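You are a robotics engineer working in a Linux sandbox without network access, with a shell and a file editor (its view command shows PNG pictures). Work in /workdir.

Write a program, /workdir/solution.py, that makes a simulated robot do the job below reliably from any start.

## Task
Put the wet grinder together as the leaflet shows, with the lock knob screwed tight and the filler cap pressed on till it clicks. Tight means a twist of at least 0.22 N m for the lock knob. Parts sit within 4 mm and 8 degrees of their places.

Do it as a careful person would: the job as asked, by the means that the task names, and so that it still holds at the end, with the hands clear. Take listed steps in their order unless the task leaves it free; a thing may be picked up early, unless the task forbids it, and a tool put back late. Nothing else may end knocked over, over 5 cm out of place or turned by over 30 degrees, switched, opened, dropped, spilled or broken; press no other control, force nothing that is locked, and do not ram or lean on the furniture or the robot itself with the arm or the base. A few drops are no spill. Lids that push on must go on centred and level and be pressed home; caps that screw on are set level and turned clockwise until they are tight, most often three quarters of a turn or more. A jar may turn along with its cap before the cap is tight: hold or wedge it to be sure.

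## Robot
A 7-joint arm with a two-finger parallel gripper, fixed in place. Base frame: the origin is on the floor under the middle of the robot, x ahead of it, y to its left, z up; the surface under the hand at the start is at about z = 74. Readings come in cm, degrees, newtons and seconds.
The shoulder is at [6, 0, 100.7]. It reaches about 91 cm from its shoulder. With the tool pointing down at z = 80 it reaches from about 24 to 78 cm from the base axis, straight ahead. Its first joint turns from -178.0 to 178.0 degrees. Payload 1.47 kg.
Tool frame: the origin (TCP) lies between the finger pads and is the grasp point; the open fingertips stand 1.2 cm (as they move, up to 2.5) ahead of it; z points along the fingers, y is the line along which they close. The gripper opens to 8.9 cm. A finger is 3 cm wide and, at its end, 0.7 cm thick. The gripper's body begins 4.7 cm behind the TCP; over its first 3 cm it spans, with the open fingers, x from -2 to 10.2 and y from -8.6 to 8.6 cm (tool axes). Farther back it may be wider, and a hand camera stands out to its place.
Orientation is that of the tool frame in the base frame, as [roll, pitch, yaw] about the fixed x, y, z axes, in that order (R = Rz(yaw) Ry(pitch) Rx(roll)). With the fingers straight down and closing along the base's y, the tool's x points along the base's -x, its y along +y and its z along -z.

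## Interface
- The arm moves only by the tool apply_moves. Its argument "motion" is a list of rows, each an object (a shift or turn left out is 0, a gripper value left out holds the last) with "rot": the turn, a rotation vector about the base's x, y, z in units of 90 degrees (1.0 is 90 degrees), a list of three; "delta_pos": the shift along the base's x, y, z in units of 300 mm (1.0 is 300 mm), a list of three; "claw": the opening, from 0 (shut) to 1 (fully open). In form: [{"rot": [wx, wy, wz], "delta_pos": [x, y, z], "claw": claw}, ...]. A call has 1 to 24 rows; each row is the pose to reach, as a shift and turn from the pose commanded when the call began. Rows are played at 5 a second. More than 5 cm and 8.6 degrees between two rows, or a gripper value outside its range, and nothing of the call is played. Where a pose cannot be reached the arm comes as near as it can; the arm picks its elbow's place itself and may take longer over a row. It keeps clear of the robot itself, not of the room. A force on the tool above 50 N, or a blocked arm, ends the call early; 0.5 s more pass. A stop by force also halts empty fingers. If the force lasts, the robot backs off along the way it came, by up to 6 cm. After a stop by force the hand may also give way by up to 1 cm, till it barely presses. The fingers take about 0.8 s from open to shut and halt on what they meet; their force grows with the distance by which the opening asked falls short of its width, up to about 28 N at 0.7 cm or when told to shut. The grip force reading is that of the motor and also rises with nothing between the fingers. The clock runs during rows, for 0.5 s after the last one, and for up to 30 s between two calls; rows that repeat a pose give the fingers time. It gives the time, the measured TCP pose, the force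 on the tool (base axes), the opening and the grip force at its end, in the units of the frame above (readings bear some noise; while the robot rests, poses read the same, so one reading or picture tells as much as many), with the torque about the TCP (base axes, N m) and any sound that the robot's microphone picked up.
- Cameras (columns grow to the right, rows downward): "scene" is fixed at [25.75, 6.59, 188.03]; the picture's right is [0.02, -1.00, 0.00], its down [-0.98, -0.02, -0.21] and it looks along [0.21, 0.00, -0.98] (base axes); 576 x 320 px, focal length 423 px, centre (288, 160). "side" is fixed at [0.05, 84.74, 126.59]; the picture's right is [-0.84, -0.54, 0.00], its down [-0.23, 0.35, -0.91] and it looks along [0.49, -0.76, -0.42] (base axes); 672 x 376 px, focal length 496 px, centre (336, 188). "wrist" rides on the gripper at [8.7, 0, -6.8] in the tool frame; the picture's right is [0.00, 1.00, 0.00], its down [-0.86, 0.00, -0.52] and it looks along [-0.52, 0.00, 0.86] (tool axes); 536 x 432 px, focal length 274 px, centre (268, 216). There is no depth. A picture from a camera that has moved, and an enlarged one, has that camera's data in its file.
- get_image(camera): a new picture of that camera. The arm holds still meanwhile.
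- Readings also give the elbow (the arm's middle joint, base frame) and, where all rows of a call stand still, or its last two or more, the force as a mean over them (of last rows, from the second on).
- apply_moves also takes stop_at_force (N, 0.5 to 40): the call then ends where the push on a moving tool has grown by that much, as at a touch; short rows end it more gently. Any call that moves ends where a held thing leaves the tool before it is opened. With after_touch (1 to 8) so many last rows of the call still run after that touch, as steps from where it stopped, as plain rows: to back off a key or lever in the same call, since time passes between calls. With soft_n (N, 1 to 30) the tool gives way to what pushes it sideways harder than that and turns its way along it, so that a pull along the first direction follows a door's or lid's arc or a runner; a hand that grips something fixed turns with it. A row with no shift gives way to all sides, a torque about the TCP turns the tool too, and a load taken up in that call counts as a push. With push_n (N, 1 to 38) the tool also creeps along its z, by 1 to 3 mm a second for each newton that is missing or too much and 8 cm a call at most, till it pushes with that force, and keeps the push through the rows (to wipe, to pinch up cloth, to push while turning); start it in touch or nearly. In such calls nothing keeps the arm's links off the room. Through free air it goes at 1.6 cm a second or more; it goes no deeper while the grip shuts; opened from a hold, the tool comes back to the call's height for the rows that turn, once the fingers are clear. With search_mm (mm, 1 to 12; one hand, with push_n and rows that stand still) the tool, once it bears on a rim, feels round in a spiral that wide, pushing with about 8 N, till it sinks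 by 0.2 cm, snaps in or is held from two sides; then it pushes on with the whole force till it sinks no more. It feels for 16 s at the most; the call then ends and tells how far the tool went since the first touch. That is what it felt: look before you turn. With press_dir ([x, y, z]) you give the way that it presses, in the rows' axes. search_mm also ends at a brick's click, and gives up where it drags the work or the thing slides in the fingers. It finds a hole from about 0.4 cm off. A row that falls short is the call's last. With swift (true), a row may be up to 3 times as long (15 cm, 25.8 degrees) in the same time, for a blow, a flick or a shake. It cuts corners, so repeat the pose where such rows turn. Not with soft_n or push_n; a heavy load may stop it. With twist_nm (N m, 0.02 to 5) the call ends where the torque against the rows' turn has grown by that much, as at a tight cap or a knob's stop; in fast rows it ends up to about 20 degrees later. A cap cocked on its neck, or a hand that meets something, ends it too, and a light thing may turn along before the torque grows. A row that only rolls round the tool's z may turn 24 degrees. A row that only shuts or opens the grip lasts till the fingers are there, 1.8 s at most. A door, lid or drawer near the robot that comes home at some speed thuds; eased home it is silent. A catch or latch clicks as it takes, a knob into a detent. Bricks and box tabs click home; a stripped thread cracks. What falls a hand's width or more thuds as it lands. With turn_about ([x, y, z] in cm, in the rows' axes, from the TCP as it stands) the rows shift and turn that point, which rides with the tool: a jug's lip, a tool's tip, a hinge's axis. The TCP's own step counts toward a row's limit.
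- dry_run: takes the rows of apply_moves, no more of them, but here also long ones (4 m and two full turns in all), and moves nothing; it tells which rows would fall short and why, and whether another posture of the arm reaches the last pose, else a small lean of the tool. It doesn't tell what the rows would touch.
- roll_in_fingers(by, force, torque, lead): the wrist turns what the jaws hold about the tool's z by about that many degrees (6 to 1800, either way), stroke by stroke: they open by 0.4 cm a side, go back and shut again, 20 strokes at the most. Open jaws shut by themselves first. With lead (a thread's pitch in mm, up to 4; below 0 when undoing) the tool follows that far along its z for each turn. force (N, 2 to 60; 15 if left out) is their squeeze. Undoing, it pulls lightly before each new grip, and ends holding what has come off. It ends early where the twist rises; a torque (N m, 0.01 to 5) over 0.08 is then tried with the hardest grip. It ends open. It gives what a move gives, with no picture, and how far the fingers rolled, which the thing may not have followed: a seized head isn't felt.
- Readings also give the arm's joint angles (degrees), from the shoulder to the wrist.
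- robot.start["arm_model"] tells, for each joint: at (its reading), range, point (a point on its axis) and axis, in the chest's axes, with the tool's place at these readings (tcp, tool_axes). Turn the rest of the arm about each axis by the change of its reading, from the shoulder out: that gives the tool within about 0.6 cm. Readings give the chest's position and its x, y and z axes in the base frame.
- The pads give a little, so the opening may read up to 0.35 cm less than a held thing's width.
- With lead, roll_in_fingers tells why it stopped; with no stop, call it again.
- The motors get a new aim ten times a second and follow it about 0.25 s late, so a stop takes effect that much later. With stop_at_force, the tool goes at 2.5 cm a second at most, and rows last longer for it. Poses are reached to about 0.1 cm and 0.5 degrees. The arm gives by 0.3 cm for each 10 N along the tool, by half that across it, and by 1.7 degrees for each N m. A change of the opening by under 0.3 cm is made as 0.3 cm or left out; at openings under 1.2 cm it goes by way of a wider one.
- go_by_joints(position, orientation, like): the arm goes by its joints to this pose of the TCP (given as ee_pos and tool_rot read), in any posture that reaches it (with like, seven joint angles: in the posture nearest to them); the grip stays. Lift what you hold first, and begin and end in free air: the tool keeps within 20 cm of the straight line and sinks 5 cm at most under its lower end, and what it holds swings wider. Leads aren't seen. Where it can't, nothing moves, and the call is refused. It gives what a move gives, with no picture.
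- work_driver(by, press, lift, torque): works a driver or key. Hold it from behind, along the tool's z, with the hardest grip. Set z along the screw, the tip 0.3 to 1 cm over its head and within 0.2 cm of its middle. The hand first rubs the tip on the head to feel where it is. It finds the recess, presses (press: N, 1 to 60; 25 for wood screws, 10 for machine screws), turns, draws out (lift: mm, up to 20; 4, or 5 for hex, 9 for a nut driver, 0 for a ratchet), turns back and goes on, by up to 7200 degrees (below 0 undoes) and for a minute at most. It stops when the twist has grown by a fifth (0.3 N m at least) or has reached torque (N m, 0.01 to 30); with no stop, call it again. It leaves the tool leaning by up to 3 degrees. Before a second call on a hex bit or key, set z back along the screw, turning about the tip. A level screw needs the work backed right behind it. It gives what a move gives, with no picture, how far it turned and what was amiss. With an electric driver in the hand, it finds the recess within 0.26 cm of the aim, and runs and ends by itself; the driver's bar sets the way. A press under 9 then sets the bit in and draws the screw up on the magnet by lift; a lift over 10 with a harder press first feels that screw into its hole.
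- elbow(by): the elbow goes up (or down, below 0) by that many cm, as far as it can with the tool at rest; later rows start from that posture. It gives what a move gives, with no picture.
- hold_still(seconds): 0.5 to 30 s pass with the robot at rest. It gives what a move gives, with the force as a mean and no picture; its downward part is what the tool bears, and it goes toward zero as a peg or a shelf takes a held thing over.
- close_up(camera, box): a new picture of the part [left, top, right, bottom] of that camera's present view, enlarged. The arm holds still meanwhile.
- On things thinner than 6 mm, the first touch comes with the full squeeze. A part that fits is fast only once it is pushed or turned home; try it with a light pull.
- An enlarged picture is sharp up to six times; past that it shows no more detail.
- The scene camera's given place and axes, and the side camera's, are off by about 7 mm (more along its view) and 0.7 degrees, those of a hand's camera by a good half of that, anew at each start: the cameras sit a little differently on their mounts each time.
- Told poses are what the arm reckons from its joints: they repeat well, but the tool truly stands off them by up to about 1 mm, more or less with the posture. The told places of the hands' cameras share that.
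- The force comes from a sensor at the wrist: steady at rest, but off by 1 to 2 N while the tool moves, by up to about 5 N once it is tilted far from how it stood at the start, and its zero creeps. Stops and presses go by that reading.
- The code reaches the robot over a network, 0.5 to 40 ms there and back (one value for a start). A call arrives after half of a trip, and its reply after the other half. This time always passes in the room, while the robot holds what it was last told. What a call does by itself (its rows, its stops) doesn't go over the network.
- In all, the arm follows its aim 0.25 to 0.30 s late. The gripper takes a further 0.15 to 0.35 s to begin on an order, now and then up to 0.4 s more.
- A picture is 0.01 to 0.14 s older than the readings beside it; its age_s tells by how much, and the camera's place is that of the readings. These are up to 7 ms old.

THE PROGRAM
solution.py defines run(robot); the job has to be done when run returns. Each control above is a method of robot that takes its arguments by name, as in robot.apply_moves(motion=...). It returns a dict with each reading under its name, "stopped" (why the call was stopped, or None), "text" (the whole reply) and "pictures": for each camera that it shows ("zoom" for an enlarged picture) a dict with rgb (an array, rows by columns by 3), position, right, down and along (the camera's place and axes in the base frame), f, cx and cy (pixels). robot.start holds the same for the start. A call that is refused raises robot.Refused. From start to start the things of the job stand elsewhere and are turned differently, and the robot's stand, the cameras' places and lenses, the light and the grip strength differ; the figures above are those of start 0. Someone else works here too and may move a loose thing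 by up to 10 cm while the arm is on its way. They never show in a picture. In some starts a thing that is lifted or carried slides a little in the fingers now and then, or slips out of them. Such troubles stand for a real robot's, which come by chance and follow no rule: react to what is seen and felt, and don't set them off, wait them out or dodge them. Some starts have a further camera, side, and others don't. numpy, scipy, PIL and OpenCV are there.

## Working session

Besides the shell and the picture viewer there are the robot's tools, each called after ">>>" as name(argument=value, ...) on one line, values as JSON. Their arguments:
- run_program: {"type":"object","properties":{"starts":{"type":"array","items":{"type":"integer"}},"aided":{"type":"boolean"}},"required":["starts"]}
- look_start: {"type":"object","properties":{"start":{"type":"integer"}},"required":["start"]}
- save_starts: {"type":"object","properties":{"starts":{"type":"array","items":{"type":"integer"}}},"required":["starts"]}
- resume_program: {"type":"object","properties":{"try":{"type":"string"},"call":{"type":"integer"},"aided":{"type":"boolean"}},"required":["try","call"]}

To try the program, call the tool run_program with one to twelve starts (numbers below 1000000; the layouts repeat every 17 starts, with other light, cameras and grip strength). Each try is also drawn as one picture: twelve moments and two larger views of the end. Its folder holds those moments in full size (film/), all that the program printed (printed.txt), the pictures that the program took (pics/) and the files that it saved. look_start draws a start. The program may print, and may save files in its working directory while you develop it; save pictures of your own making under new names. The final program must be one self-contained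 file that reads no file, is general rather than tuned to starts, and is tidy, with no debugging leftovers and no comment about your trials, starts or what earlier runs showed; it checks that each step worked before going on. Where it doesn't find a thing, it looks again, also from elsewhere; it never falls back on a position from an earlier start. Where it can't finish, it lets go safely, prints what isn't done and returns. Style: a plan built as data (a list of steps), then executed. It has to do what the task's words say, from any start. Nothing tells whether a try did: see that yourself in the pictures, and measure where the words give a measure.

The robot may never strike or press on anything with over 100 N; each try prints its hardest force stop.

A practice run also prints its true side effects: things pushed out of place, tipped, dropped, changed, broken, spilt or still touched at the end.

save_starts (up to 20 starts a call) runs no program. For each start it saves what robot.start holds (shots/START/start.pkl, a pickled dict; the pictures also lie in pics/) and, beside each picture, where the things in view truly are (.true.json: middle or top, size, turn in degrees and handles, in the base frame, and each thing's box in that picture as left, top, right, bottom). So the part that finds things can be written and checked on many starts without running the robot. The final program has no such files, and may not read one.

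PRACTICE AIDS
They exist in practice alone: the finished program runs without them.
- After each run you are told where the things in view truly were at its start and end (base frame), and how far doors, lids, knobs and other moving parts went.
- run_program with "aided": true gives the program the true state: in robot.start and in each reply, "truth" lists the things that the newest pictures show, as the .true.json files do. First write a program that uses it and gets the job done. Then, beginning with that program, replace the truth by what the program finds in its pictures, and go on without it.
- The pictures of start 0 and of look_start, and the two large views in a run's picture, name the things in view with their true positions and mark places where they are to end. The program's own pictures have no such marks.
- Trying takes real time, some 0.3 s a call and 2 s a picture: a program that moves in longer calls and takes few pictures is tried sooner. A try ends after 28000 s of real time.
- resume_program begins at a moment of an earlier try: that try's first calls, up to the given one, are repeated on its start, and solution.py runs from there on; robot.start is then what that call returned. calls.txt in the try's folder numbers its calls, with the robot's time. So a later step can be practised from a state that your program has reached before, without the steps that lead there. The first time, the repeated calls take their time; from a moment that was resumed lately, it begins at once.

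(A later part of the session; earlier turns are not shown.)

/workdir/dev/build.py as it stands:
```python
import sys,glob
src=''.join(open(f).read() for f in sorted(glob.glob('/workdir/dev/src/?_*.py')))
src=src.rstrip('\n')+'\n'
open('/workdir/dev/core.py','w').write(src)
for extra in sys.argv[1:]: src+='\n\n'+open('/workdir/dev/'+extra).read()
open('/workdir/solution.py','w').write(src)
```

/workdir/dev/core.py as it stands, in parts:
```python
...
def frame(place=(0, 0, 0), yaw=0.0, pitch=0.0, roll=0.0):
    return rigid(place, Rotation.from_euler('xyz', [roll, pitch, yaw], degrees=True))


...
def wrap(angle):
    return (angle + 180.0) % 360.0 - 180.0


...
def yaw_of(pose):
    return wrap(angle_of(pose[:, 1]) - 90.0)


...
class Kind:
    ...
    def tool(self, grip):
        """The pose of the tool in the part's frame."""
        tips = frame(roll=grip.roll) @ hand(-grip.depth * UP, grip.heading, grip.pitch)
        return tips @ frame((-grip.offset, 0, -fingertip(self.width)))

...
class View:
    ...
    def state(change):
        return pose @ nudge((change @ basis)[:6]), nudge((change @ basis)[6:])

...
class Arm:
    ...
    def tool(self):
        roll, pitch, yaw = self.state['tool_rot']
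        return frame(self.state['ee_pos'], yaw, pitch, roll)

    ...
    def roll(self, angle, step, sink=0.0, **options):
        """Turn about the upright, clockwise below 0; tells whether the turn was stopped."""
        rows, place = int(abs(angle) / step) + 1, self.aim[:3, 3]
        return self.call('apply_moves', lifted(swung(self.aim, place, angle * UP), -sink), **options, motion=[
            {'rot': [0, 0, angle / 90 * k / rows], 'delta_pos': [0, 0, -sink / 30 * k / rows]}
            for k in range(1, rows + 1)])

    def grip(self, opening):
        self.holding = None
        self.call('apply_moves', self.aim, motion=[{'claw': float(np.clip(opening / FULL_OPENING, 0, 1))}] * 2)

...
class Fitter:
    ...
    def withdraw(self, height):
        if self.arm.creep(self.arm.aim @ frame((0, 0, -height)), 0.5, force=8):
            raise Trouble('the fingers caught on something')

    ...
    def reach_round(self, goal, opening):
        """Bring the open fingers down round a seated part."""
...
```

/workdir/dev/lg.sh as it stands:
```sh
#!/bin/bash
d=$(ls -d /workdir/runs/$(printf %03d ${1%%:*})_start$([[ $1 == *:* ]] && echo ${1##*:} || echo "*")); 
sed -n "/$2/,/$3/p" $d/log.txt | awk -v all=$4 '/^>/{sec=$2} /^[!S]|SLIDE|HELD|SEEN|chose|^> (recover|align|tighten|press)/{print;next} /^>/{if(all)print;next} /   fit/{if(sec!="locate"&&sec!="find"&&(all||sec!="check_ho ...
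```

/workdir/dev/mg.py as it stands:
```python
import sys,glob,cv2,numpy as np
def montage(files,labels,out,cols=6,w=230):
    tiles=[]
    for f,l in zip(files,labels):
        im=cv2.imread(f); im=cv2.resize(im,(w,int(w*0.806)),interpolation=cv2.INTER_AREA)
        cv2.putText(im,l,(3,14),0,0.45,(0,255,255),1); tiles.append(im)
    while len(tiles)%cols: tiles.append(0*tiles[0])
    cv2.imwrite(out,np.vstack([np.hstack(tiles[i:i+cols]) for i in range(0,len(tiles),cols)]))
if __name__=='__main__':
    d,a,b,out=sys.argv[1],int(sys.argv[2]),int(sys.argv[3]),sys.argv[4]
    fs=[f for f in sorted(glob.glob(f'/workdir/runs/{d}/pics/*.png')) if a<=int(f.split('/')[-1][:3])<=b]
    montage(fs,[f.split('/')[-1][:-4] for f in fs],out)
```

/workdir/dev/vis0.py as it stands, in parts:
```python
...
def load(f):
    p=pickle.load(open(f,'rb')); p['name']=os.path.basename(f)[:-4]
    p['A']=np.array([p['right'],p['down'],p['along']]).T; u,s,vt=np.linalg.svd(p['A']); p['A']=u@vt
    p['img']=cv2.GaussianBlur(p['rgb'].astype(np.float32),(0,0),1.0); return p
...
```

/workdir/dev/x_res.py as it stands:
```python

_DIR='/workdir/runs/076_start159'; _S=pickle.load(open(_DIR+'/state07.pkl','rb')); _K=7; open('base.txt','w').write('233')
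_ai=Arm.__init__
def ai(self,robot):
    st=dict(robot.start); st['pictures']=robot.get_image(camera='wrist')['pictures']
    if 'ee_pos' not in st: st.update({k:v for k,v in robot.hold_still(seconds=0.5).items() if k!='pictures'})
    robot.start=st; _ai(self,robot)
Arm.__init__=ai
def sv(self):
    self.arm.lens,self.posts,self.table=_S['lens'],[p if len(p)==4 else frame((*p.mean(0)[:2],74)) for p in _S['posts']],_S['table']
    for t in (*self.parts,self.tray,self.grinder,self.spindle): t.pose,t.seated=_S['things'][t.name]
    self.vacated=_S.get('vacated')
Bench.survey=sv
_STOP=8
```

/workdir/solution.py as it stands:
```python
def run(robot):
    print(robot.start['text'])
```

View /workdir/dev/m1.png

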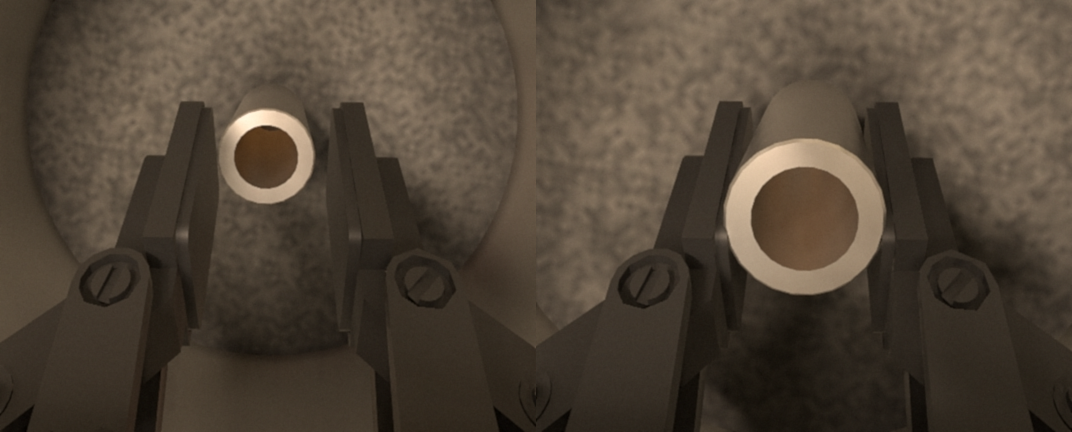

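>>> resume_program(try="runs/081_start185", call=77)

```text
start 185: the program ran to its end; ended at 151 s after 0 calls; force stops 1, the hardest at 50 N; side effects: none; picture: runs/082_start185/film.png
truly, at the start (base frame, cm): wet grinder middle [50.0, 8.3, 85.6], turned -92.0 degrees; drive ring middle [59.5, -13.8, 75.0], turned -89.0 degrees; grinder drum middle [39.5, 33.7, 79.4], turned -92.0 degrees; nylon washer middle [59.7, -25.3, 75.4], turned -89.0 degrees; roller holder middle [50.5, -15.4, 77.3], turned -89.0 degrees; roller stone middle [35.5, -14.6, 78.2], turned -89.0 degrees; batter wiper middle [42.5, -14.8, 77.7], turned -179.0 degrees; roller stone middle [35.7, -23.9, 78.2], turned -89.0 degrees; batter wiper middle [42.6, -22.8, 77.7], turned -179.0 degrees; pressure plate middle [51.2, -24.6, 75.2], turned -89.0 degrees; steel spring middle [59.1, -20.1, 75.3], turned -89.0 degrees; drum lid middle [65.9, 35.1, 77.9], turned -76.0 degrees; lock knob middle [67.0, -14.2, 75.5], turned -89.0 degrees; filler cap middle [66.9, -23.7, 75.1], turned -89.0 degrees; teal tray middle [50.6, -19.4, 76.7], turned -89.0 degrees
truly, at the end (base frame, cm): wet grinder middle [50.0, 8.3, 85.6], turned -92.0 degrees; drive ring middle [45.2, 8.5, 82.1], turned 11.0 degrees; grinder drum middle [39.4, 33.7, 79.4], turned -96.0 degrees; nylon washer middle [59.7, -25.3, 75.4], turned -89.0 degrees; roller holder middle [50.5, -15.4, 77.3], turned -89.0 degrees; roller stone middle [35.5, -14.6, 78.2], turned -89.0 degrees; batter wiper middle [42.5, -14.8, 77.7], turned -179.0 degrees; roller stone middle [35.7, -23.9, 78.2], turned -89.0 degrees; batter wiper middle [42.6, -22.8, 77.7], turned -179.0 degrees; pressure plate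 middle [51.2, -24.6, 75.2], turned -89.0 degrees; steel spring middle [59.1, -20.1, 75.3], turned -89.0 degrees; drum lid middle [65.9, 35.1, 77.9], turned -76.0 degrees; lock knob middle [67.0, -14.2, 75.5], turned -89.0 degrees; filler cap middle [66.9, -23.7, 75.1], turned -89.0 degrees
time_s: 151.2
ee_pos: [39.15, 33.12, 86.39]
tool_rot: [180.0, -28.6, 48.1]
force: [-1.1, 0.3, -1.4]
moment: [0.07, -0.19, -0.06]
width: 2.72
grasp_force: 0.0
joint angles: [-1.9, -2.1, 50.8, 150.3, 25.0, 2.6, -23.6]
elbow: [8.41, 3.99, 130.1]
joints allow a turn about the tool's z of: [230.0, -160.0]
chest position: [0.01, 0.02, 100.7]
chest axes: [[1.0, 0.0, -0.0001], [0.0, 1.0, 0.0], [0.0001, 0.0, 1.0]]
stops so far: 1, the hardest at 50 N
stopped in row 5: the force on the tool passed its limit at 50 N (the readings are from after the stop); the commanded pose is now the measured one
```

>>> resume_program(try="runs/078_start165", call=250)

```text
start 165: the program ran to its end; ended at 422 s after 0 calls; force stops 0; side effects: none; picture: runs/083_start165/film.png
truly, at the start (base frame, cm): wet grinder middle [51.2, 10.8, 85.6], turned -86.0 degrees; drive ring middle [59.9, -9.1, 75.0], turned -88.0 degrees; grinder drum middle [40.2, 39.6, 79.4], turned -87.0 degrees; nylon washer middle [60.2, -20.6, 75.4], turned -88.0 degrees; roller holder middle [50.9, -10.9, 77.3], turned -88.0 degrees; roller stone middle [35.9, -10.2, 78.2], turned -88.0 degrees; batter wiper middle [42.9, -10.3, 77.7], turned -178.0 degrees; roller stone middle [36.1, -19.5, 78.2], turned -88.0 degrees; batter wiper middle [43.1, -18.3, 77.7], turned -178.0 degrees; pressure plate middle [51.7, -20.1, 75.2], turned -88.0 degrees; steel spring middle [59.5, -15.4, 75.3],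 turned -88.0 degrees; drum lid middle [64.4, 40.3, 77.9], turned -87.0 degrees; lock knob middle [67.4, -9.4, 75.5], turned -88.0 degrees; filler cap middle [67.3, -18.9, 75.1], turned -88.0 degrees
truly, at the end (base frame, cm): wet grinder middle [51.2, 10.8, 85.6], turned -86.0 degrees; drive ring middle [46.3, 10.5, 82.1], turned 5.0 degrees; grinder drum middle [46.4, 10.5, 88.1], turned -129.0 degrees; nylon washer middle [46.3, 10.4, 91.3], turned -67.0 degrees; roller holder middle [46.3, 10.5, 89.4], turned -84.0 degrees; roller stone middle [35.7, 39.5, 77.8], turned 60.0 degrees; batter wiper middle [42.9, -10.3, 77.7], turned -178.0 degrees; roller stone middle [36.1, -19.5, 78.2], turned -88.0 degrees; batter wiper middle [43.1, -18.3, 77.7], turned -178.0 degrees; pressure plate middle [51.7, -20.1, 75.2], turned -88.0 degrees; drum lid middle [64.4, 40.3, 77.9], turned -87.0 degrees; lock knob middle [67.4, -9.4, 75.5], turned -88.0 degrees; filler cap middle [67.3, -18.9, 75.1], turned -88.0 degrees
time_s: 421.7
ee_pos: [35.59, 39.33, 93.05]
tool_rot: [-180.0, 0.0, 59.9]
force: [-0.4, -0.1, 0.1]
moment: [0.01, -0.06, -0.01]
width: 3.55
grasp_force: 1.9
joint angles: [18.5, 7.7, 35.9, 115.5, -5.4, 58.3, -2.8]
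elbow: [12.8, 5.51, 129.21]
joints allow a turn about the tool's z of: [180.0, -210.0]
chest position: [-0.0, -0.01, 100.71]
chest axes: [[1.0, 0.0, 0.0], [0.0, 1.0, 0.0], [0.0, 0.0, 1.0]]
stopped in row 6: the held thing left the tool; the commanded pose is now the measured one
```

>>> resume_program(try="runs/078_start165", call=282)

```text
start 165: the program ran to its end; ended at 479 s after 0 calls; force stops 0; side effects: grinder stone0 on the floor; picture: runs/084_start165/film.png
truly, at the start (base frame, cm): wet grinder middle [51.2, 10.8, 85.6], turned -86.0 degrees; drive ring middle [59.9, -9.1, 75.0], turned -88.0 degrees; grinder drum middle [40.2, 39.6, 79.4], turned -87.0 degrees; nylon washer middle [60.2, -20.6, 75.4], turned -88.0 degrees; roller holder middle [50.9, -10.9, 77.3], turned -88.0 degrees; roller stone middle [35.9, -10.2, 78.2], turned -88.0 degrees; batter wiper middle [42.9, -10.3, 77.7], turned -178.0 degrees; roller stone middle [36.1, -19.5, 78.2], turned -88.0 degrees; batter wiper middle [43.1, -18.3, 77.7], turned -178.0 degrees; pressure plate middle [51.7, -20.1, 75.2], turned -88.0 degrees; steel spring middle [59.5, -15.4, 75.3], turned -88.0 degrees; drum lid middle [64.4, 40.3, 77.9], turned -87.0 degrees; lock knob middle [67.4, -9.4, 75.5], turned -88.0 degrees; filler cap middle [67.3, -18.9, 75.1], turned -88.0 degrees
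truly, at the end (base frame, cm): wet grinder middle [51.2, 10.8, 85.6], turned -86.0 degrees; grinder drum middle [46.4, 10.5, 88.1], turned -129.0 degrees; roller holder middle [46.3, 10.5, 89.4], turned -84.0 degrees; roller stone middle [41.4, -24.7, 3.8], turned -21.0 degrees; batter wiper middle [42.9, -10.3, 77.7], turned -178.0 degrees; roller stone middle [36.1, -19.5, 78.2], turned -88.0 degrees; batter wiper middle [43.1, -18.3, 77.7], turned -178.0 degrees; pressure plate middle [51.7, -20.1, 75.2], turned -88.0 degrees; drum lid middle [64.4, 40.3, 77.9], turned -87.0 degrees; lock knob middle [67.4, -9.4, 75.5], turned -88.0 degrees; filler cap middle [67.3, -18.9, 75.1], turned -88.0 degrees
time_s: 478.9
ee_pos: [35.57, 39.47, 105.35]
tool_rot: [179.9, 0.1, 57.7]
force: [0.1, 0.1, 0.1]
moment: [-0.01, -0.01, -0.03]
width: 0.0
grasp_force: 22.3
joint angles: [15.6, 3.5, 38.8, 99.5, -2.3, 77.9, -2.8]
elbow: [10.8, 4.71, 129.71]
joints allow a turn about the tool's z of: [170.0, -170.0]
chest position: [-0.0, -0.01, 100.71]
chest axes: [[1.0, 0.0, 0.0], [0.0, 1.0, 0.0], [0.0, 0.0, 1.0]]
```

```bash
cd /workdir/dev; cp clean_081.py ../solution.py; md5sum ../solution.py ../runs/081_start186/solution.py; cat > t51.py <<'EOF'
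import glob,json,numpy as np
from mg import montage
fs,ls=[],[]
for s in range(176,188):
    d=f'/workdir/runs/081_start{s}'
    P=sorted(glob.glob(d+'/pics/*.png')); num=[int(p.split('/')[-1][:3]) for p in P]
    gaps=np.diff(num)
    k=int(np.argmax(gaps))                     # the long run of tightening calls
    wr=[i for i,p in enumerate(P) if 'wrist' in p and i<k]
    spring=wr[-1]-1
    while 'wrist' in P[spring]: spring-=1
    ring=next(i for i in range(len(P)) if i>8 and gaps[i-1]>=12 and num[i]>60)
    for i,n in ((ring,'ring'),(spring,'spring'),(k+1,'knob')):
        fs.append(P[i]); ls.append(f'{s} {n} {num[i]}')
    C=[l.split() for l in open(d+'/calls.txt')]
    run=best=0
    for c in C:
        run=run+1 if c[3]=='apply_moves' else 0
        if run>best: best,end=run,int(c[0])
    print(s,'tightening calls end at',end,'of',best)
montage(fs,ls,'m1.png',cols=9,w=160)
EOF
python t51.py
```

```text
8dc29b15c1620e404273ac775a04256d  ../solution.py
8dc29b15c1620e404273ac775a04256d  ../runs/081_start186/solution.py
176 tightening calls end at 433 of 50
177 tightening calls end at 438 of 51
178 tightening calls end at 437 of 51
179 tightening calls end at 439 of 51
180 tightening calls end at 456 of 51
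181 tightening calls end at 454 of 51
182 tightening calls end at 448 of 51
183 tightening calls end at 491 of 51
184 tightening calls end at 459 of 51
185 tightening calls end at 449 of 51
186 tightening calls end at 470 of 51
187 tightening calls end at 436 of 51
```

View /workdir/dev/m1.png

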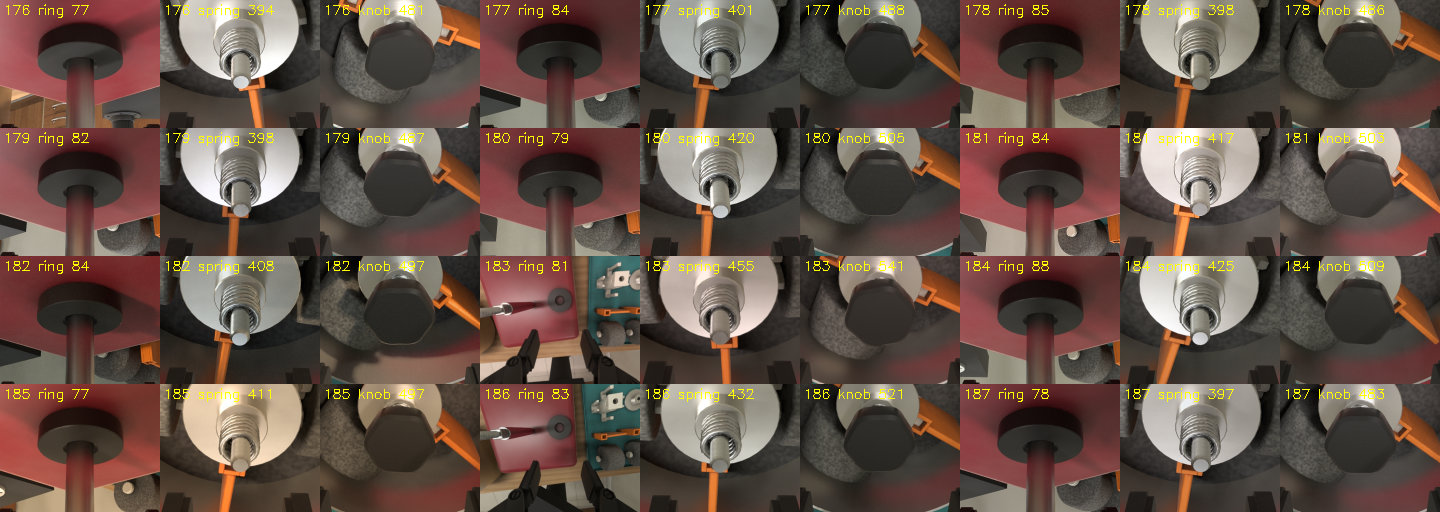

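```bash
cd /workdir/dev; python mg.py 081_start186 83 125 m1.png; sed -n '462,471p' ../runs/081_start186/calls.txt; cat > ../solution.py <<'EOF'
def run(robot):
    print(robot.start['text'])
EOF
```

```text
462 798.5 s apply_moves
463 800.1 s apply_moves
464 803.5 s apply_moves
465 804.8 s apply_moves
466 806.4 s apply_moves
467 808.0 s apply_moves
468 808.9 s apply_moves
469 810.5 s apply_moves
470 813.8 s apply_moves
471 813.9 s close_up
```

View /workdir/dev/m1.png

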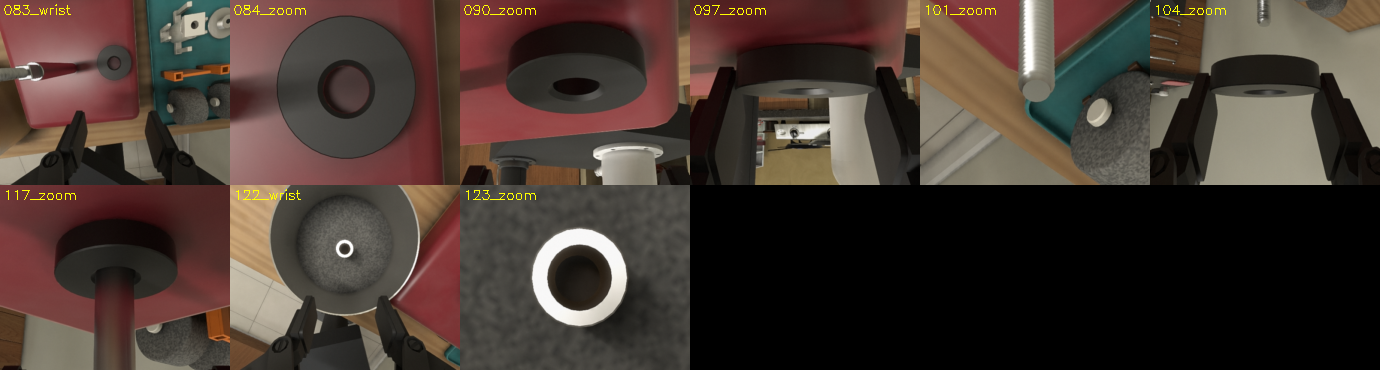

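>>> resume_program(try="runs/081_start186", call=468)

```text
start 186: the program ran to its end; ended at 809 s after 0 calls; force stops 0; side effects: grinder knob is still touched; picture: runs/085_start186/film.png
truly, at the start (base frame, cm): wet grinder middle [42.3, 36.4, 85.6], turned -48.0 degrees; drive ring middle [61.5, 28.3, 75.0], turned -45.0 degrees; grinder drum middle [17.4, 45.6, 79.4], turned -44.0 degrees; nylon washer middle [69.7, 20.2, 75.4], turned -45.0 degrees; roller holder middle [56.2, 20.9, 77.3], turned -45.0 degrees; roller stone middle [44.8, 11.0, 78.2], turned -45.0 degrees; batter wiper middle [50.0, 15.8, 77.7], turned -135.0 degrees; roller stone middle [51.4, 4.5, 78.2], turned -45.0 degrees; batter wiper middle [55.7, 10.1, 77.7], turned -135.0 degrees; pressure plate middle [63.1, 14.7, 75.2], turned -45.0 degrees; steel spring middle [65.6, 23.5, 75.3], turned -45.0 degrees; drum lid middle [33.1, 69.0, 77.9], turned -23.0 degrees; lock knob middle [67.2, 33.2, 75.5], turned -45.0 degrees; filler cap middle [73.7, 26.3, 75.1], turned -45.0 degrees; teal tray middle [59.0, 18.0, 76.7], turned -45.0 degrees
truly, at the end (base frame, cm): wet grinder middle [42.3, 36.4, 85.6], turned -48.0 degrees; grinder drum middle [38.7, 33.1, 88.1], turned -66.0 degrees; roller holder middle [38.7, 33.1, 89.4], turned -48.0 degrees; roller stone middle [42.2, 29.4, 88.3], turned -46.0 degrees; batter wiper middle [43.1, 37.1, 88.1], turned -48.0 degrees; roller stone middle [35.1, 36.7, 88.3], turned 135.0 degrees; batter wiper middle [34.2, 29.1, 88.1], turned 132.0 degrees; pressure plate middle [38.7, 33.0, 93.2], turned -13.0 degrees; steel spring middle [38.7, 33.0, 94.9], turned -24.0 degrees; drum lid middle [33.1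, 69.0, 77.9], turned -23.0 degrees; lock knob middle [38.6, 33.1, 97.0], turned -73.0 degrees; filler cap middle [73.7, 26.3, 75.1], turned -45.0 degrees; teal tray middle [59.0, 18.0, 76.7], turned -45.0 degrees
time_s: 808.9
ee_pos: [38.64, 33.14, 99.09]
tool_rot: [-179.7, -0.4, 164.6]
force: [-0.7, -1.0, 0.7]
moment: [0.09, -0.11, -0.18]
width: 3.81
grasp_force: 28.0
joint angles: [24.6, -1.4, 20.6, 114.4, 0.7, 67.4, -119.7]
elbow: [9.0, 3.39, 130.11]
joints allow a turn about the tool's z of: [290.0, -50.0]
chest position: [0.01, -0.01, 100.68]
chest axes: [[1.0, 0.0, 0.0], [0.0, 1.0, 0.0], [0.0, 0.0, 1.0]]
stopped in row 3: the torque grew by the amount asked; the commanded pose is now the measured one
```

```bash
cd /workdir; cp dev/clean_081.py solution.py; md5sum solution.py runs/081_start187/solution.py; wc -l solution.py; grep -nE "open\(|pickle|truth|start [0-9]|debug" solution.py; grep -n "#" solution.py | grep -v -- "-----" | cut -c1-130 | wc -l
```

```text
8dc29b15c1620e404273ac775a04256d  solution.py
8dc29b15c1620e404273ac775a04256d  runs/081_start187/solution.py
1545 solution.py
55
```

```bash
cd /workdir/dev; for s in 157 161 163; do ./lg.sh 76:$s "STEP 12" "STEP 13" 1 | grep -E "twist" | tail -3 | cut -c1-170; echo; done; cat > ../solution.py <<'EOF'
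def run(robot):
    r=robot.hold_still(seconds=1.0)
    print('open',r['tool_rot'][2],r['moment'][2],r['width'])
    r=robot.apply_moves(motion=[{'claw':0.0}]*2)
    print('shut',r['tool_rot'][2],r['moment'][2],r['width'])
    out=[]
    for _ in range(22):
        r=robot.apply_moves(motion=[{'rot':[0,0,-0.5/90]}]*2)
        out.append((r['tool_rot'][2],r['moment'][2]))
        if r['moment'][2]>0.7: break
    print(out)
EOF
```

```text
 807.2 16 {'twist_nm': 0.32} [35.29,36.36,99.14] [179.9,0.2,-69.0] F [-0.5,1.1,-0.3] M [-0.02,0.07,0.05] w 3.8 28.3 
 816.1 16 {'twist_nm': 0.32} [35.28,36.3,99.11] [-180.0,0.3,91.8] F [0.7,1.5,-0.2] M [-0.04,-0.02,-0.15] w 3.72 27.7 stopped in row 6: the torque grew by the amount asked
 823.1 17 {'twist_nm': 0.32} [35.27,36.33,99.11] [180.0,0.3,156.9] F [-0.1,0.8,-0.3] M [-0.1,-0.07,-0.11] w 3.69 24.2 stopped in row 8: the torque grew by the amount aske

 754.1 16 {'twist_nm': 0.32} [29.46,37.34,99.17] [179.6,-0.1,-61.9] F [1.3,-3.6,0.4] M [-0.18,0.08,0.1] w 3.72 27.5 
 762.7 16 {'twist_nm': 0.32} [29.4,37.37,99.14] [180.0,0.1,101.2] F [-0.9,-0.7,-0.5] M [0.02,-0.1,-0.15] w 3.8 28.0 stopped in row 6: the torque grew by the amount asked
 768.6 17 {'twist_nm': 0.32} [29.38,37.35,99.17] [179.9,0.0,176.8] F [0.4,0.7,-0.6] M [0.05,0.09,-0.19] w 3.77 27.9 stopped in row 3: the torque grew by the amount asked

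 744.0 16 {'twist_nm': 0.32} [35.74,-26.38,99.16] [179.9,0.0,-161.4] F [-0.8,-0.2,0.6] M [0.04,-0.12,0.13] w 3.77 25.0 
 753.6 16 {'twist_nm': 0.32} [35.76,-26.38,99.15] [180.0,-0.1,-3.6] F [0.4,0.7,1.0] M [-0.05,-0.08,-0.14] w 3.77 25.0 stopped in row 6: the torque grew by the amount aske
 759.1 17 {'twist_nm': 0.32} [35.74,-26.39,99.17] [180.0,0.0,77.4] F [0.5,0.0,0.6] M [0.04,0.06,-0.1] w 3.79 25.0 stopped in row 3: the torque grew by the amount asked
```

>>> resume_program(try="runs/081_start186", call=469)

```text
start 186: the program ran to its end; ended at 835 s after 24 calls; force stops 0; side effects: grinder knob is still touched; picture: runs/086_start186/film.png
truly, at the start (base frame, cm): wet grinder middle [42.3, 36.4, 85.6], turned -48.0 degrees; drive ring middle [61.5, 28.3, 75.0], turned -45.0 degrees; grinder drum middle [17.4, 45.6, 79.4], turned -44.0 degrees; nylon washer middle [69.7, 20.2, 75.4], turned -45.0 degrees; roller holder middle [56.2, 20.9, 77.3], turned -45.0 degrees; roller stone middle [44.8, 11.0, 78.2], turned -45.0 degrees; batter wiper middle [50.0, 15.8, 77.7], turned -135.0 degrees; roller stone middle [51.4, 4.5, 78.2], turned -45.0 degrees; batter wiper middle [55.7, 10.1, 77.7], turned -135.0 degrees; pressure plate middle [63.1, 14.7, 75.2], turned -45.0 degrees; steel spring middle [65.6, 23.5, 75.3], turned -45.0 degrees; drum lid middle [33.1, 69.0, 77.9], turned -23.0 degrees; lock knob middle [67.2, 33.2, 75.5], turned -45.0 degrees; filler cap middle [73.7, 26.3, 75.1], turned -45.0 degrees; teal tray middle [59.0, 18.0, 76.7], turned -45.0 degrees
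truly, at the end (base frame, cm): wet grinder middle [42.3, 36.4, 85.6], turned -48.0 degrees; grinder drum middle [38.7, 33.1, 88.1], turned -68.0 degrees; roller holder middle [38.6, 33.1, 89.4], turned -53.0 degrees; roller stone middle [41.9, 29.1, 88.3], turned -47.0 degrees; batter wiper middle [43.5, 36.6, 88.1], turned -53.0 degrees; roller stone middle [35.4, 37.0, 88.3], turned 133.0 degrees; batter wiper middle [33.8, 29.5, 88.1], turned 127.0 degrees; pressure plate middle [38.6, 33.0, 93.2], turned -20.0 degrees; steel spring middle [38.7, 33.0, 94.9], turned -30.0 degrees; drum lid middle [33.1, 69.0, 77.9], turned -23.0 degrees; lock knob middle [38.6, 33.1, 97.0], turned -83.0 degrees; filler cap middle [73.7, 26.3, 75.1], turned -45.0 degrees; teal tray middle [59.0, 18.0, 76.7], turned -45.0 degrees
open 164.7 0.02 5.21
shut 164.7 -0.02 3.81
[(164.7, 0.0), (164.3, 0.17), (163.9, 0.15), (163.1, 0.15), (162.7, 0.08), (162.3, 0.09), (161.8, 0.19), (161.4, 0.2), (160.5, 0.23), (160.2, 0.19), (159.7, 0.18), (159.3, 0.12), (158.9, 0.1), (158.1, 0.13), (157.7, 0.18), (157.3, 0.27), (156.9, 0.25), (156.1, 0.16), (155.8, 0.08), (155.4, 0.12), (154.7, 0.28), (154.4, 0.23)]
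```

```bash
cd /workdir; cp dev/clean_081.py solution.py; md5sum solution.py
```

```text
8dc29b15c1620e404273ac775a04256d  solution.py
```

```bash
cd /workdir/dev; cat > ../solution.py <<'EOF'
def run(robot):
    r=robot.apply_moves(motion=[{'claw':0.0}]*2)
    out=[]
    for _ in range(70):
        r=robot.apply_moves(motion=[{'rot':[0,0,-k/90],'delta_pos':[0,0,-0.125*k/360/30]} for k in (1,2,3)])
        out.append('%.0f:%.2f/%.0f'%(r['tool_rot'][2],r['moment'][2],r['force'][2]))
        if r['moment'][2]>0.8 or 'heard' in r['text']: print(r['text'][-200:]); break
    print(' '.join(out),r['width'])
EOF
grep -l "twist_nm" /workdir/runs/*/solution.py | head -5; grep -h "^TIGHT" /workdir/runs/*/solution.py | sort | uniq -c
```

```text
/workdir/runs/016_start0/solution.py
/workdir/runs/017_start0/solution.py
/workdir/runs/018_start0/solution.py
/workdir/runs/030_start0/solution.py
/workdir/runs/031_start0/solution.py
    237 TIGHT = 0.32            # N m
```

>>> resume_program(try="runs/081_start186", call=469)

```text
start 186: the program ran to its end; ended at 896 s after 71 calls; force stops 0; side effects: grinder knob is still touched; picture: runs/087_start186/film.png
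truly, at the start (base frame, cm): wet grinder middle [42.3, 36.4, 85.6], turned -48.0 degrees; drive ring middle [61.5, 28.3, 75.0], turned -45.0 degrees; grinder drum middle [17.4, 45.6, 79.4], turned -44.0 degrees; nylon washer middle [69.7, 20.2, 75.4], turned -45.0 degrees; roller holder middle [56.2, 20.9, 77.3], turned -45.0 degrees; roller stone middle [44.8, 11.0, 78.2], turned -45.0 degrees; batter wiper middle [50.0, 15.8, 77.7], turned -135.0 degrees; roller stone middle [51.4, 4.5, 78.2], turned -45.0 degrees; batter wiper middle [55.7, 10.1, 77.7], turned -135.0 degrees; pressure plate middle [63.1, 14.7, 75.2], turned -45.0 degrees; steel spring middle [65.6, 23.5, 75.3], turned -45.0 degrees; drum lid middle [33.1, 69.0, 77.9], turned -23.0 degrees; lock knob middle [67.2, 33.2, 75.5], turned -45.0 degrees; filler cap middle [73.7, 26.3, 75.1], turned -45.0 degrees; teal tray middle [59.0, 18.0, 76.7], turned -45.0 degrees
truly, at the end (base frame, cm): wet grinder middle [42.3, 36.4, 85.6], turned -48.0 degrees; grinder drum middle [38.7, 33.1, 88.1], turned -67.0 degrees; roller holder middle [38.6, 33.1, 89.4], turned -54.0 degrees; roller stone middle [41.8, 29.0, 88.3], turned -48.0 degrees; batter wiper middle [43.5, 36.5, 88.1], turned -54.0 degrees; roller stone middle [35.5, 37.1, 88.3], turned 133.0 degrees; batter wiper middle [33.7, 29.6, 88.1], turned 126.0 degrees; pressure plate middle [38.6, 33.0, 93.2], turned -25.0 degrees; steel spring middle [38.6, 33.0, 94.9], turned -36.0 degrees; drum lid middle [33.1, 69.0, 77.9], turned -23.0 degrees; lock knob middle [38.6, 33.1, 97.0], turned -128.0 degrees; filler cap middle [73.7, 26.3, 75.1], turned -45.0 degrees; teal tray middle [59.0, 18.0, 76.7], turned -45.0 degrees
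162:0.18/-0 159:0.24/0 156:0.30/0 154:0.33/-0 150:0.28/0 148:0.34/0 144:0.22/1 141:0.39/-0 139:0.46/0 136:0.40/-0 132:0.35/0 129:0.27/0 126:0.22/0 124:0.36/0 120:0.39/0 118:0.45/0 115:0.46/-0 112:0.46/2 109:0.49/0 106:0.46/-0 103:0.48/-0 100:0.49/0 97:0.56/-0 94:0.59/0 91:0.60/0 88:0.69/-0 85:0.54/-0 82:0.52/0 79:0.51/0 76:0.46/-0 72:0.42/-0 69:0.39/-0 66:0.34/0 64:0.34/0 60:0.39/0 57:0.40/0 55:0.42/-0 52:0.55/0 49:0.52/0 46:0.52/0 43:0.53/-0 40:0.45/2 37:0.39/2 34:0.41/0 30:0.39/0 27:0.36/0 24:0.33/-0 21:0.27/0 19:0.23/-0 16:0.48/0 13:0.66/0 10:0.64/0 7:0.53/0 4:0.51/0 1:0.47/0 -2:0.43/0 -6:0.40/0 -8:0.34/0 -12:0.25/0 -15:0.21/-0 -18:0.12/0 -20:0.54/0 -23:0.79/0 -26:0.62/1 -29:0.56/0 -32:0.54/-0 -35:0.50/0 -38:0.43/-0 -41:0.36/0 -45:0.30/0 3.74
```

```bash
cd /workdir; cp dev/clean_081.py solution.py; cat runs/087_start186/printed.txt
```

```text
162:0.18/-0 159:0.24/0 156:0.30/0 154:0.33/-0 150:0.28/0 148:0.34/0 144:0.22/1 141:0.39/-0 139:0.46/0 136:0.40/-0 132:0.35/0 129:0.27/0 126:0.22/0 124:0.36/0 120:0.39/0 118:0.45/0 115:0.46/-0 112:0.46/2 109:0.49/0 106:0.46/-0 103:0.48/-0 100:0.49/0 97:0.56/-0 94:0.59/0 91:0.60/0 88:0.69/-0 85:0.54/-0 82:0.52/0 79:0.51/0 76:0.46/-0 72:0.42/-0 69:0.39/-0 66:0.34/0 64:0.34/0 60:0.39/0 57:0.40/0 55:0.42/-0 52:0.55/0 49:0.52/0 46:0.52/0 43:0.53/-0 40:0.45/2 37:0.39/2 34:0.41/0 30:0.39/0 27:0.36/0 24:0.33/-0 21:0.27/0 19:0.23/-0 16:0.48/0 13:0.66/0 10:0.64/0 7:0.53/0 4:0.51/0 1:0.47/0 -2:0.43/0 -6:0.40/0 -8:0.34/0 -12:0.25/0 -15:0.21/-0 -18:0.12/0 -20:0.54/0 -23:0.79/0 -26:0.62/1 -29:0.56/0 -32:0.54/-0 -35:0.50/0 -38:0.43/-0 -41:0.36/0 -45:0.30/0 3.74
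```

```bash
cd /workdir/dev; python - <<'EOF'
import json,glob
f=sorted(glob.glob('/workdir/shots/0/pics/*.true.json'))[0]
d=json.load(open(f)); print(type(d), list(d)[:8] if isinstance(d,dict) else len(d))
t=d if isinstance(d,list) else d.get('things',d)
print(json.dumps(t)[:700]); print({k for x in t for k in x} if isinstance(t,list) else '')
EOF
cat > ../solution.py <<'EOF'
def run(robot):
    for nm in (0.15,0.2,0.2,0.25,0.25,0.3,0.3,0.35,0.35,0.4,0.4,0.45,0.5):
        a=robot.apply_moves(motion=[{'claw':0.0}]*2)
        r=robot.apply_moves(motion=[{'rot':[0,0,-0.6*k/90]} for k in range(1,25)],twist_nm=nm)
        print(nm,'from',a['tool_rot'][2],a['moment'][2],'to',r['tool_rot'][2],r['moment'][2],(r['stopped'] or '')[:20])
        robot.apply_moves(motion=[{'claw':0.55}]*2)
EOF
```

```text
<class 'dict'> ['time_s', 'things']
[{"name": "wet grinder", "centre": [49.3, 10.5, 85.6], "size": [22.4, 33.1, 23.3], "yaw": -87.0, "tilt": 0, "foot_top_z": [74.0, 97.3], "box": [230, 90, 320, 222]}, {"name": "drive ring", "centre": [60.3, -9.5, 75.0], "size": [5.4, 5.1, 1.2], "yaw": -91.0, "tilt": 0, "foot_top_z": [74.4, 75.6], "box": [337, 113, 357, 133]}, {"name": "grinder drum", "centre": [39.8, 37.6, 79.4], "size": [20.4, 20.4, 10.8], "yaw": -88.0, "tilt": 0, "foot_top_z": [74.0, 84.8], "box": [120, 148, 211, 233]}, {"name": "nylon washer", "centre": [60.2, -21.0, 75.4], "size": [2.8, 2.6, 0.5], "yaw": -91.0, "tilt": 0, "foot_top_z": [75.2, 75.7], "box": [384, 118, 394, 128]}, {"name": "roller holder", "centre": [51.3, -
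{'yaw', 'name', 'box', 'size', 'tilt', 'centre', 'foot_top_z'}
```

>>> resume_program(try="runs/081_start186", call=469)

```text
start 186: the program ran to its end; ended at 894 s after 39 calls; force stops 0; side effects: none; picture: runs/088_start186/film.png
truly, at the start (base frame, cm): wet grinder middle [42.3, 36.4, 85.6], turned -48.0 degrees; drive ring middle [61.5, 28.3, 75.0], turned -45.0 degrees; grinder drum middle [17.4, 45.6, 79.4], turned -44.0 degrees; nylon washer middle [69.7, 20.2, 75.4], turned -45.0 degrees; roller holder middle [56.2, 20.9, 77.3], turned -45.0 degrees; roller stone middle [44.8, 11.0, 78.2], turned -45.0 degrees; batter wiper middle [50.0, 15.8, 77.7], turned -135.0 degrees; roller stone middle [51.4, 4.5, 78.2], turned -45.0 degrees; batter wiper middle [55.7, 10.1, 77.7], turned -135.0 degrees; pressure plate middle [63.1, 14.7, 75.2], turned -45.0 degrees; steel spring middle [65.6, 23.5, 75.3], turned -45.0 degrees; drum lid middle [33.1, 69.0, 77.9], turned -23.0 degrees; lock knob middle [67.2, 33.2, 75.5], turned -45.0 degrees; filler cap middle [73.7, 26.3, 75.1], turned -45.0 degrees; teal tray middle [59.0, 18.0, 76.7], turned -45.0 degrees
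truly, at the end (base frame, cm): wet grinder middle [42.3, 36.4, 85.6], turned -48.0 degrees; grinder drum middle [38.7, 33.1, 88.1], turned -68.0 degrees; roller holder middle [38.6, 33.1, 89.4], turned -55.0 degrees; roller stone middle [41.7, 29.0, 88.3], turned -48.0 degrees; batter wiper middle [43.6, 36.5, 88.1], turned -55.0 degrees; roller stone middle [35.5, 37.1, 88.3], turned 133.0 degrees; batter wiper middle [33.7, 29.7, 88.1], turned 125.0 degrees; pressure plate middle [38.6, 33.0, 93.2], turned -25.0 degrees; steel spring middle [38.6, 33.0, 94.9], turned -36.0 degrees; drum lid middle [33.1, 69.0, 77.9], turned -23.0 degrees; lock knob middle [38.6, 33.1, 97.0], turned -105.0 degrees; filler cap middle [73.7, 26.3, 75.1], turned -45.0 degrees; teal tray middle [59.0, 18.0, 76.7], turned -45.0 degrees
0.15 from 164.7 0.03 to 164.3 0.03 stopped in row 3: th
0.2 from 164.4 0.05 to 164.0 -0.02 stopped in row 3: th
0.2 from 164.1 0.07 to 163.7 0.03 stopped in row 3: th
0.25 from 163.7 0.05 to 163.3 0.02 stopped in row 4: th
0.25 from 163.3 0.0 to 162.7 -0.04 stopped in row 3: th
0.3 from 162.9 0.08 to 162.2 -0.12 stopped in row 4: th
0.3 from 162.4 0.01 to 161.8 -0.01 stopped in row 3: th
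0.35 from 161.8 0.0 to 155.9 -0.03 stopped in row 12: t
0.35 from 156.0 0.07 to 145.4 0.15 stopped in row 20: t
0.4 from 145.4 0.08 to 142.5 0.06 stopped in row 7: th
0.4 from 142.6 0.05 to 128.7 0.26 
0.45 from 128.3 0.07 to 119.8 0.06 stopped in row 17: t
0.5 from 119.9 0.11 to 113.1 0.14 stopped in row 14: t
```

```bash
cd /workdir; cp dev/clean_081.py solution.py
```

```text
(no output)
```

```bash
cd /workdir/dev; cat > ../solution.py <<'EOF'
def run(robot):
    a=robot.apply_moves(motion=[{'claw':0.0}]*2)
    r=robot.apply_moves(motion=[{'rot':[0,0,-11*k/90]} for k in range(1,3)])
    print('from',a['tool_rot'][2],a['moment'][2],'to',r['tool_rot'][2],r['moment'],r['width'],(r['stopped'] or '')[:20])
    robot.apply_moves(motion=[{'claw':0.55}]*2)
    for nm in (0.3,0.34,0.38):
        a=robot.apply_moves(motion=[{'claw':0.0}]*2)
        r=robot.apply_moves(motion=[{'rot':[0,0,-0.6*k/90]} for k in range(1,8)],twist_nm=nm)
        print(nm,'from',a['tool_rot'][2],a['moment'][2],'to',r['tool_rot'][2],r['moment'][2],(r['stopped'] or '')[:20])
        robot.apply_moves(motion=[{'claw':0.55}]*2)
EOF
```

```text
(no output)
```

>>> resume_program(try="runs/081_start186", call=469)

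```text
start 186: the program ran to its end; ended at 829 s after 12 calls; force stops 0; side effects: none; picture: runs/089_start186/film.png
truly, at the start (base frame, cm): wet grinder middle [42.3, 36.4, 85.6], turned -48.0 degrees; drive ring middle [61.5, 28.3, 75.0], turned -45.0 degrees; grinder drum middle [17.4, 45.6, 79.4], turned -44.0 degrees; nylon washer middle [69.7, 20.2, 75.4], turned -45.0 degrees; roller holder middle [56.2, 20.9, 77.3], turned -45.0 degrees; roller stone middle [44.8, 11.0, 78.2], turned -45.0 degrees; batter wiper middle [50.0, 15.8, 77.7], turned -135.0 degrees; roller stone middle [51.4, 4.5, 78.2], turned -45.0 degrees; batter wiper middle [55.7, 10.1, 77.7], turned -135.0 degrees; pressure plate middle [63.1, 14.7, 75.2], turned -45.0 degrees; steel spring middle [65.6, 23.5, 75.3], turned -45.0 degrees; drum lid middle [33.1, 69.0, 77.9], turned -23.0 degrees; lock knob middle [67.2, 33.2, 75.5], turned -45.0 degrees; filler cap middle [73.7, 26.3, 75.1], turned -45.0 degrees; teal tray middle [59.0, 18.0, 76.7], turned -45.0 degrees
truly, at the end (base frame, cm): wet grinder middle [42.3, 36.4, 85.6], turned -48.0 degrees; grinder drum middle [38.7, 33.1, 88.1], turned -67.0 degrees; roller holder middle [38.7, 33.1, 89.4], turned -51.0 degrees; roller stone middle [42.1, 29.2, 88.3], turned -46.0 degrees; batter wiper middle [43.3, 36.8, 88.1], turned -51.0 degrees; roller stone middle [35.3, 36.9, 88.3], turned 134.0 degrees; batter wiper middle [34.0, 29.4, 88.1], turned 129.0 degrees; pressure plate middle [38.6, 33.0, 93.2], turned -17.0 degrees; steel spring middle [38.7, 33.0, 94.9], turned -27.0 degrees; drum lid middle [33.1, 69.0, 77.9], turned -23.0 degrees; lock knob middle [38.6, 33.1, 97.0], turned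 -99.0 degrees; filler cap middle [73.7, 26.3, 75.1], turned -45.0 degrees; teal tray middle [59.0, 18.0, 76.7], turned -45.0 degrees
from 164.7 0.03 to 143.3 [-0.05, 0.01, 0.35] 3.81 
0.3 from 142.8 0.11 to 142.2 -0.08 stopped in row 4: th
0.34 from 142.5 -0.04 to 141.5 -0.05 stopped in row 4: th
0.38 from 142.1 0.0 to 138.2 0.34
```

```bash
cd /workdir; cp dev/clean_081.py solution.py; cd dev; for s in 157 161; do ./lg.sh 76:$s "STEP 12" "STEP 13" 1 | grep -E "twist" | awk '{print $1,$6,"Mz",$10,$12,$16,$17}' | tr '\n' ';'; echo; done
```

```text
725.2 [-179.8,0.1,-69.0] Mz [-0.08,-0.01,0.0] 3.72  ;735.6 [-179.9,0.1,-69.0] Mz [-0.07,0.01,-0.02] 3.72  ;746.0 [179.9,0.1,-69.0] Mz [-0.07,0.01,-0.01] 3.8  ;756.0 [179.9,0.1,-68.9] Mz [-0.07,0.01,0.01] 3.72  ;765.9 [179.9,0.1,-69.0] Mz [-0.08,0.01,-0.02] 3.72  ;776.3 [179.9,0.3,-69.1] Mz [-0.1,0.03,0.02] 3.8  ;786.8 [179.9,0.2,-68.9] Mz [-0.08,0.01,-0.01] 3.72  ;797.3 [179.9,0.3,-69.0] Mz [-0.08,-0.05,0.02] 3.72  ;807.2 [179.9,0.2,-69.0] Mz [-0.02,0.07,0.05] 3.8  ;816.1 [-180.0,0.3,91.8] Mz [-0.04,-0.02,-0.15] 3.72 row 6:;823.1 [180.0,0.3,156.9] Mz [-0.1,-0.07,-0.11] 3.69 row 8:;
671.0 [-180.0,0.1,-61.7] Mz [0.04,-0.05,0.03] 3.8  ;681.3 [179.6,-0.1,-62.2] Mz [0.04,-0.02,0.03] 3.72  ;691.8 [179.5,-0.2,-62.1] Mz [-0.19,0.15,0.04] 3.72  ;701.7 [179.9,0.1,-61.8] Mz [0.01,-0.03,0.03] 3.8  ;712.2 [179.8,-0.1,-62.3] Mz [0.04,-0.08,0.03] 3.72  ;723.0 [179.7,-0.2,-62.1] Mz [0.03,-0.09,0.03] 3.72  ;733.5 [179.7,-0.2,-62.1] Mz [0.05,-0.09,0.04] 3.8  ;743.6 [179.6,0.0,-61.8] Mz [0.02,-0.02,0.04] 3.72  ;754.1 [179.6,-0.1,-61.9] Mz [-0.18,0.08,0.1] 3.72  ;762.7 [180.0,0.1,101.2] Mz [0.02,-0.1,-0.15] 3.8 row 6:;768.6 [179.9,0.0,176.8] Mz [0.05,0.09,-0.19] 3.77 row 3:;
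```

```bash
cd /workdir/dev; cat > x_nospring.py <<'EOF'
_pl=Fitter.place
def place(self,step):
    if step.part=='spring' and SKIP: return
    return _pl(self,step)
Fitter.place=place
_ti=Fitter.tighten
def tighten(self,step):
    _ti(self,step)
    arm=self.arm; seat=self.things[step.guide].pose@step.seats[0]
    self.reach_round(frame(seat[:3,3],yaw_of(arm.tool))@KNOB.tool(step.grips[0]),5.2)
    for nm in (0.24,0.27,0.30,0.33,0.36):
        arm.grip(0); y=yaw_of(arm.tool); s=arm.roll(-3.0,0.6,twist_nm=nm)
        print(nm,s,round(wrap(yaw_of(arm.tool)-y),1),arm.state['moment'][2],end='; '); arm.grip(5.2)
    self.withdraw(6)
Fitter.tighten=tighten
SKIP=True
EOF
STOP=12 python resume.py 76:161 10 x_nospring.py
```

```text
runs/076_start161 331 508
```

>>> resume_program(try="runs/076_start161", call=331)

```text
start 161: the program ran to its end; ended at 771 s after 107 calls; force stops 0; side effects: none; picture: runs/090_start161/film.png
truly, at the start (base frame, cm): wet grinder middle [32.6, 41.1, 85.6], turned -41.0 degrees; drive ring middle [56.0, 35.6, 75.0], turned -48.0 degrees; grinder drum middle [9.0, 54.2, 79.4], turned -38.0 degrees; nylon washer middle [63.6, 27.0, 75.4], turned -48.0 degrees; roller holder middle [50.3, 28.5, 77.3], turned -48.0 degrees; roller stone middle [38.3, 19.3, 78.2], turned -48.0 degrees; batter wiper middle [43.8, 23.7, 77.7], turned -138.0 degrees; roller stone middle [44.5, 12.4, 78.2], turned -48.0 degrees; batter wiper middle [49.1, 17.7, 77.7], turned -138.0 degrees; pressure plate middle [56.8, 21.9, 75.2], turned -48.0 degrees; steel spring middle [59.8, 30.5, 75.3], turned -48.0 degrees; drum lid middle [25.0, 75.0, 77.9], turned -51.0 degrees; lock knob middle [61.9, 40.2, 75.5], turned -48.0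 degrees; filler cap middle [68.0, 32.9, 75.1], turned -48.0 degrees; teal tray middle [52.9, 25.5, 76.7], turned -48.0 degrees
truly, at the end (base frame, cm): wet grinder middle [32.6, 41.1, 85.6], turned -41.0 degrees; drive ring middle [29.4, 37.4, 82.1], turned 78.0 degrees; grinder drum middle [29.4, 37.4, 88.1], turned -61.0 degrees; roller holder middle [29.4, 37.4, 89.4], turned -39.0 degrees; roller stone middle [25.3, 40.7, 88.3], turned 142.0 degrees; batter wiper middle [33.2, 42.0, 88.1], turned -39.0 degrees; roller stone middle [33.3, 34.3, 88.3], turned -38.0 degrees; batter wiper middle [25.6, 32.8, 88.1], turned 141.0 degrees; pressure plate middle [29.4, 37.5, 93.2], turned -6.0 degrees; steel spring middle [59.8, 30.5, 75.3], turned -48.0 degrees; drum lid middle [25.0, 75.0, 77.9], turned -51.0 degrees; lock knob middle [29.4, 37.4, 97.0], turned 18.0 degrees; filler cap middle [68.0, 32.9, 75.1], turned -48.0 degrees
0.24 True -0.4 -0.08; 0.27 True -0.4 0.03; 0.3 True -0.3 0.05; 0.33 True -0.3 0.04; 0.36 True -0.3 0.04; Giving up: stop.  Not done: place lid, place filler cap, press filler cap
```

```bash
cd /workdir; cp dev/clean_081.py solution.py; cd dev; ./lg.sh 90:161 "STEP 12" "STEP 13" 1 | grep -E "twist" | awk '{print $1,$6,"Mz",$10,$12,$16,$17}' | tail -10 | tr '\n' ';'
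```

```text
684.4 [179.8,0.0,-62.2] Mz [-0.2,0.14,0.04] 3.72  ;695.0 [180.0,0.1,-62.3] Mz [0.0,-0.02,0.04] 3.8  ;705.5 [-180.0,0.2,-61.9] Mz [0.0,-0.01,0.01] 3.72  ;716.5 [179.9,0.0,-61.1] Mz [-0.02,0.0,0.1] 3.72 row 16:;724.2 [179.9,0.0,177.2] Mz [-0.06,-0.04,-0.29] 3.8 row 2:;741.5 [180.0,-0.1,178.4] Mz [0.03,-0.02,-0.08] 3.8 row 4:;746.3 [-180.0,-0.1,177.9] Mz [0.01,-0.01,0.03] 3.8 row 4:;750.7 [180.0,0.0,177.5] Mz [0.0,0.01,0.05] 3.8 row 4:;755.1 [-180.0,0.0,177.2] Mz [0.04,0.01,0.04] 3.8 row 4:;759.6 [180.0,0.0,176.9] Mz [0.02,0.0,0.04] 3.8 row 4:;
```

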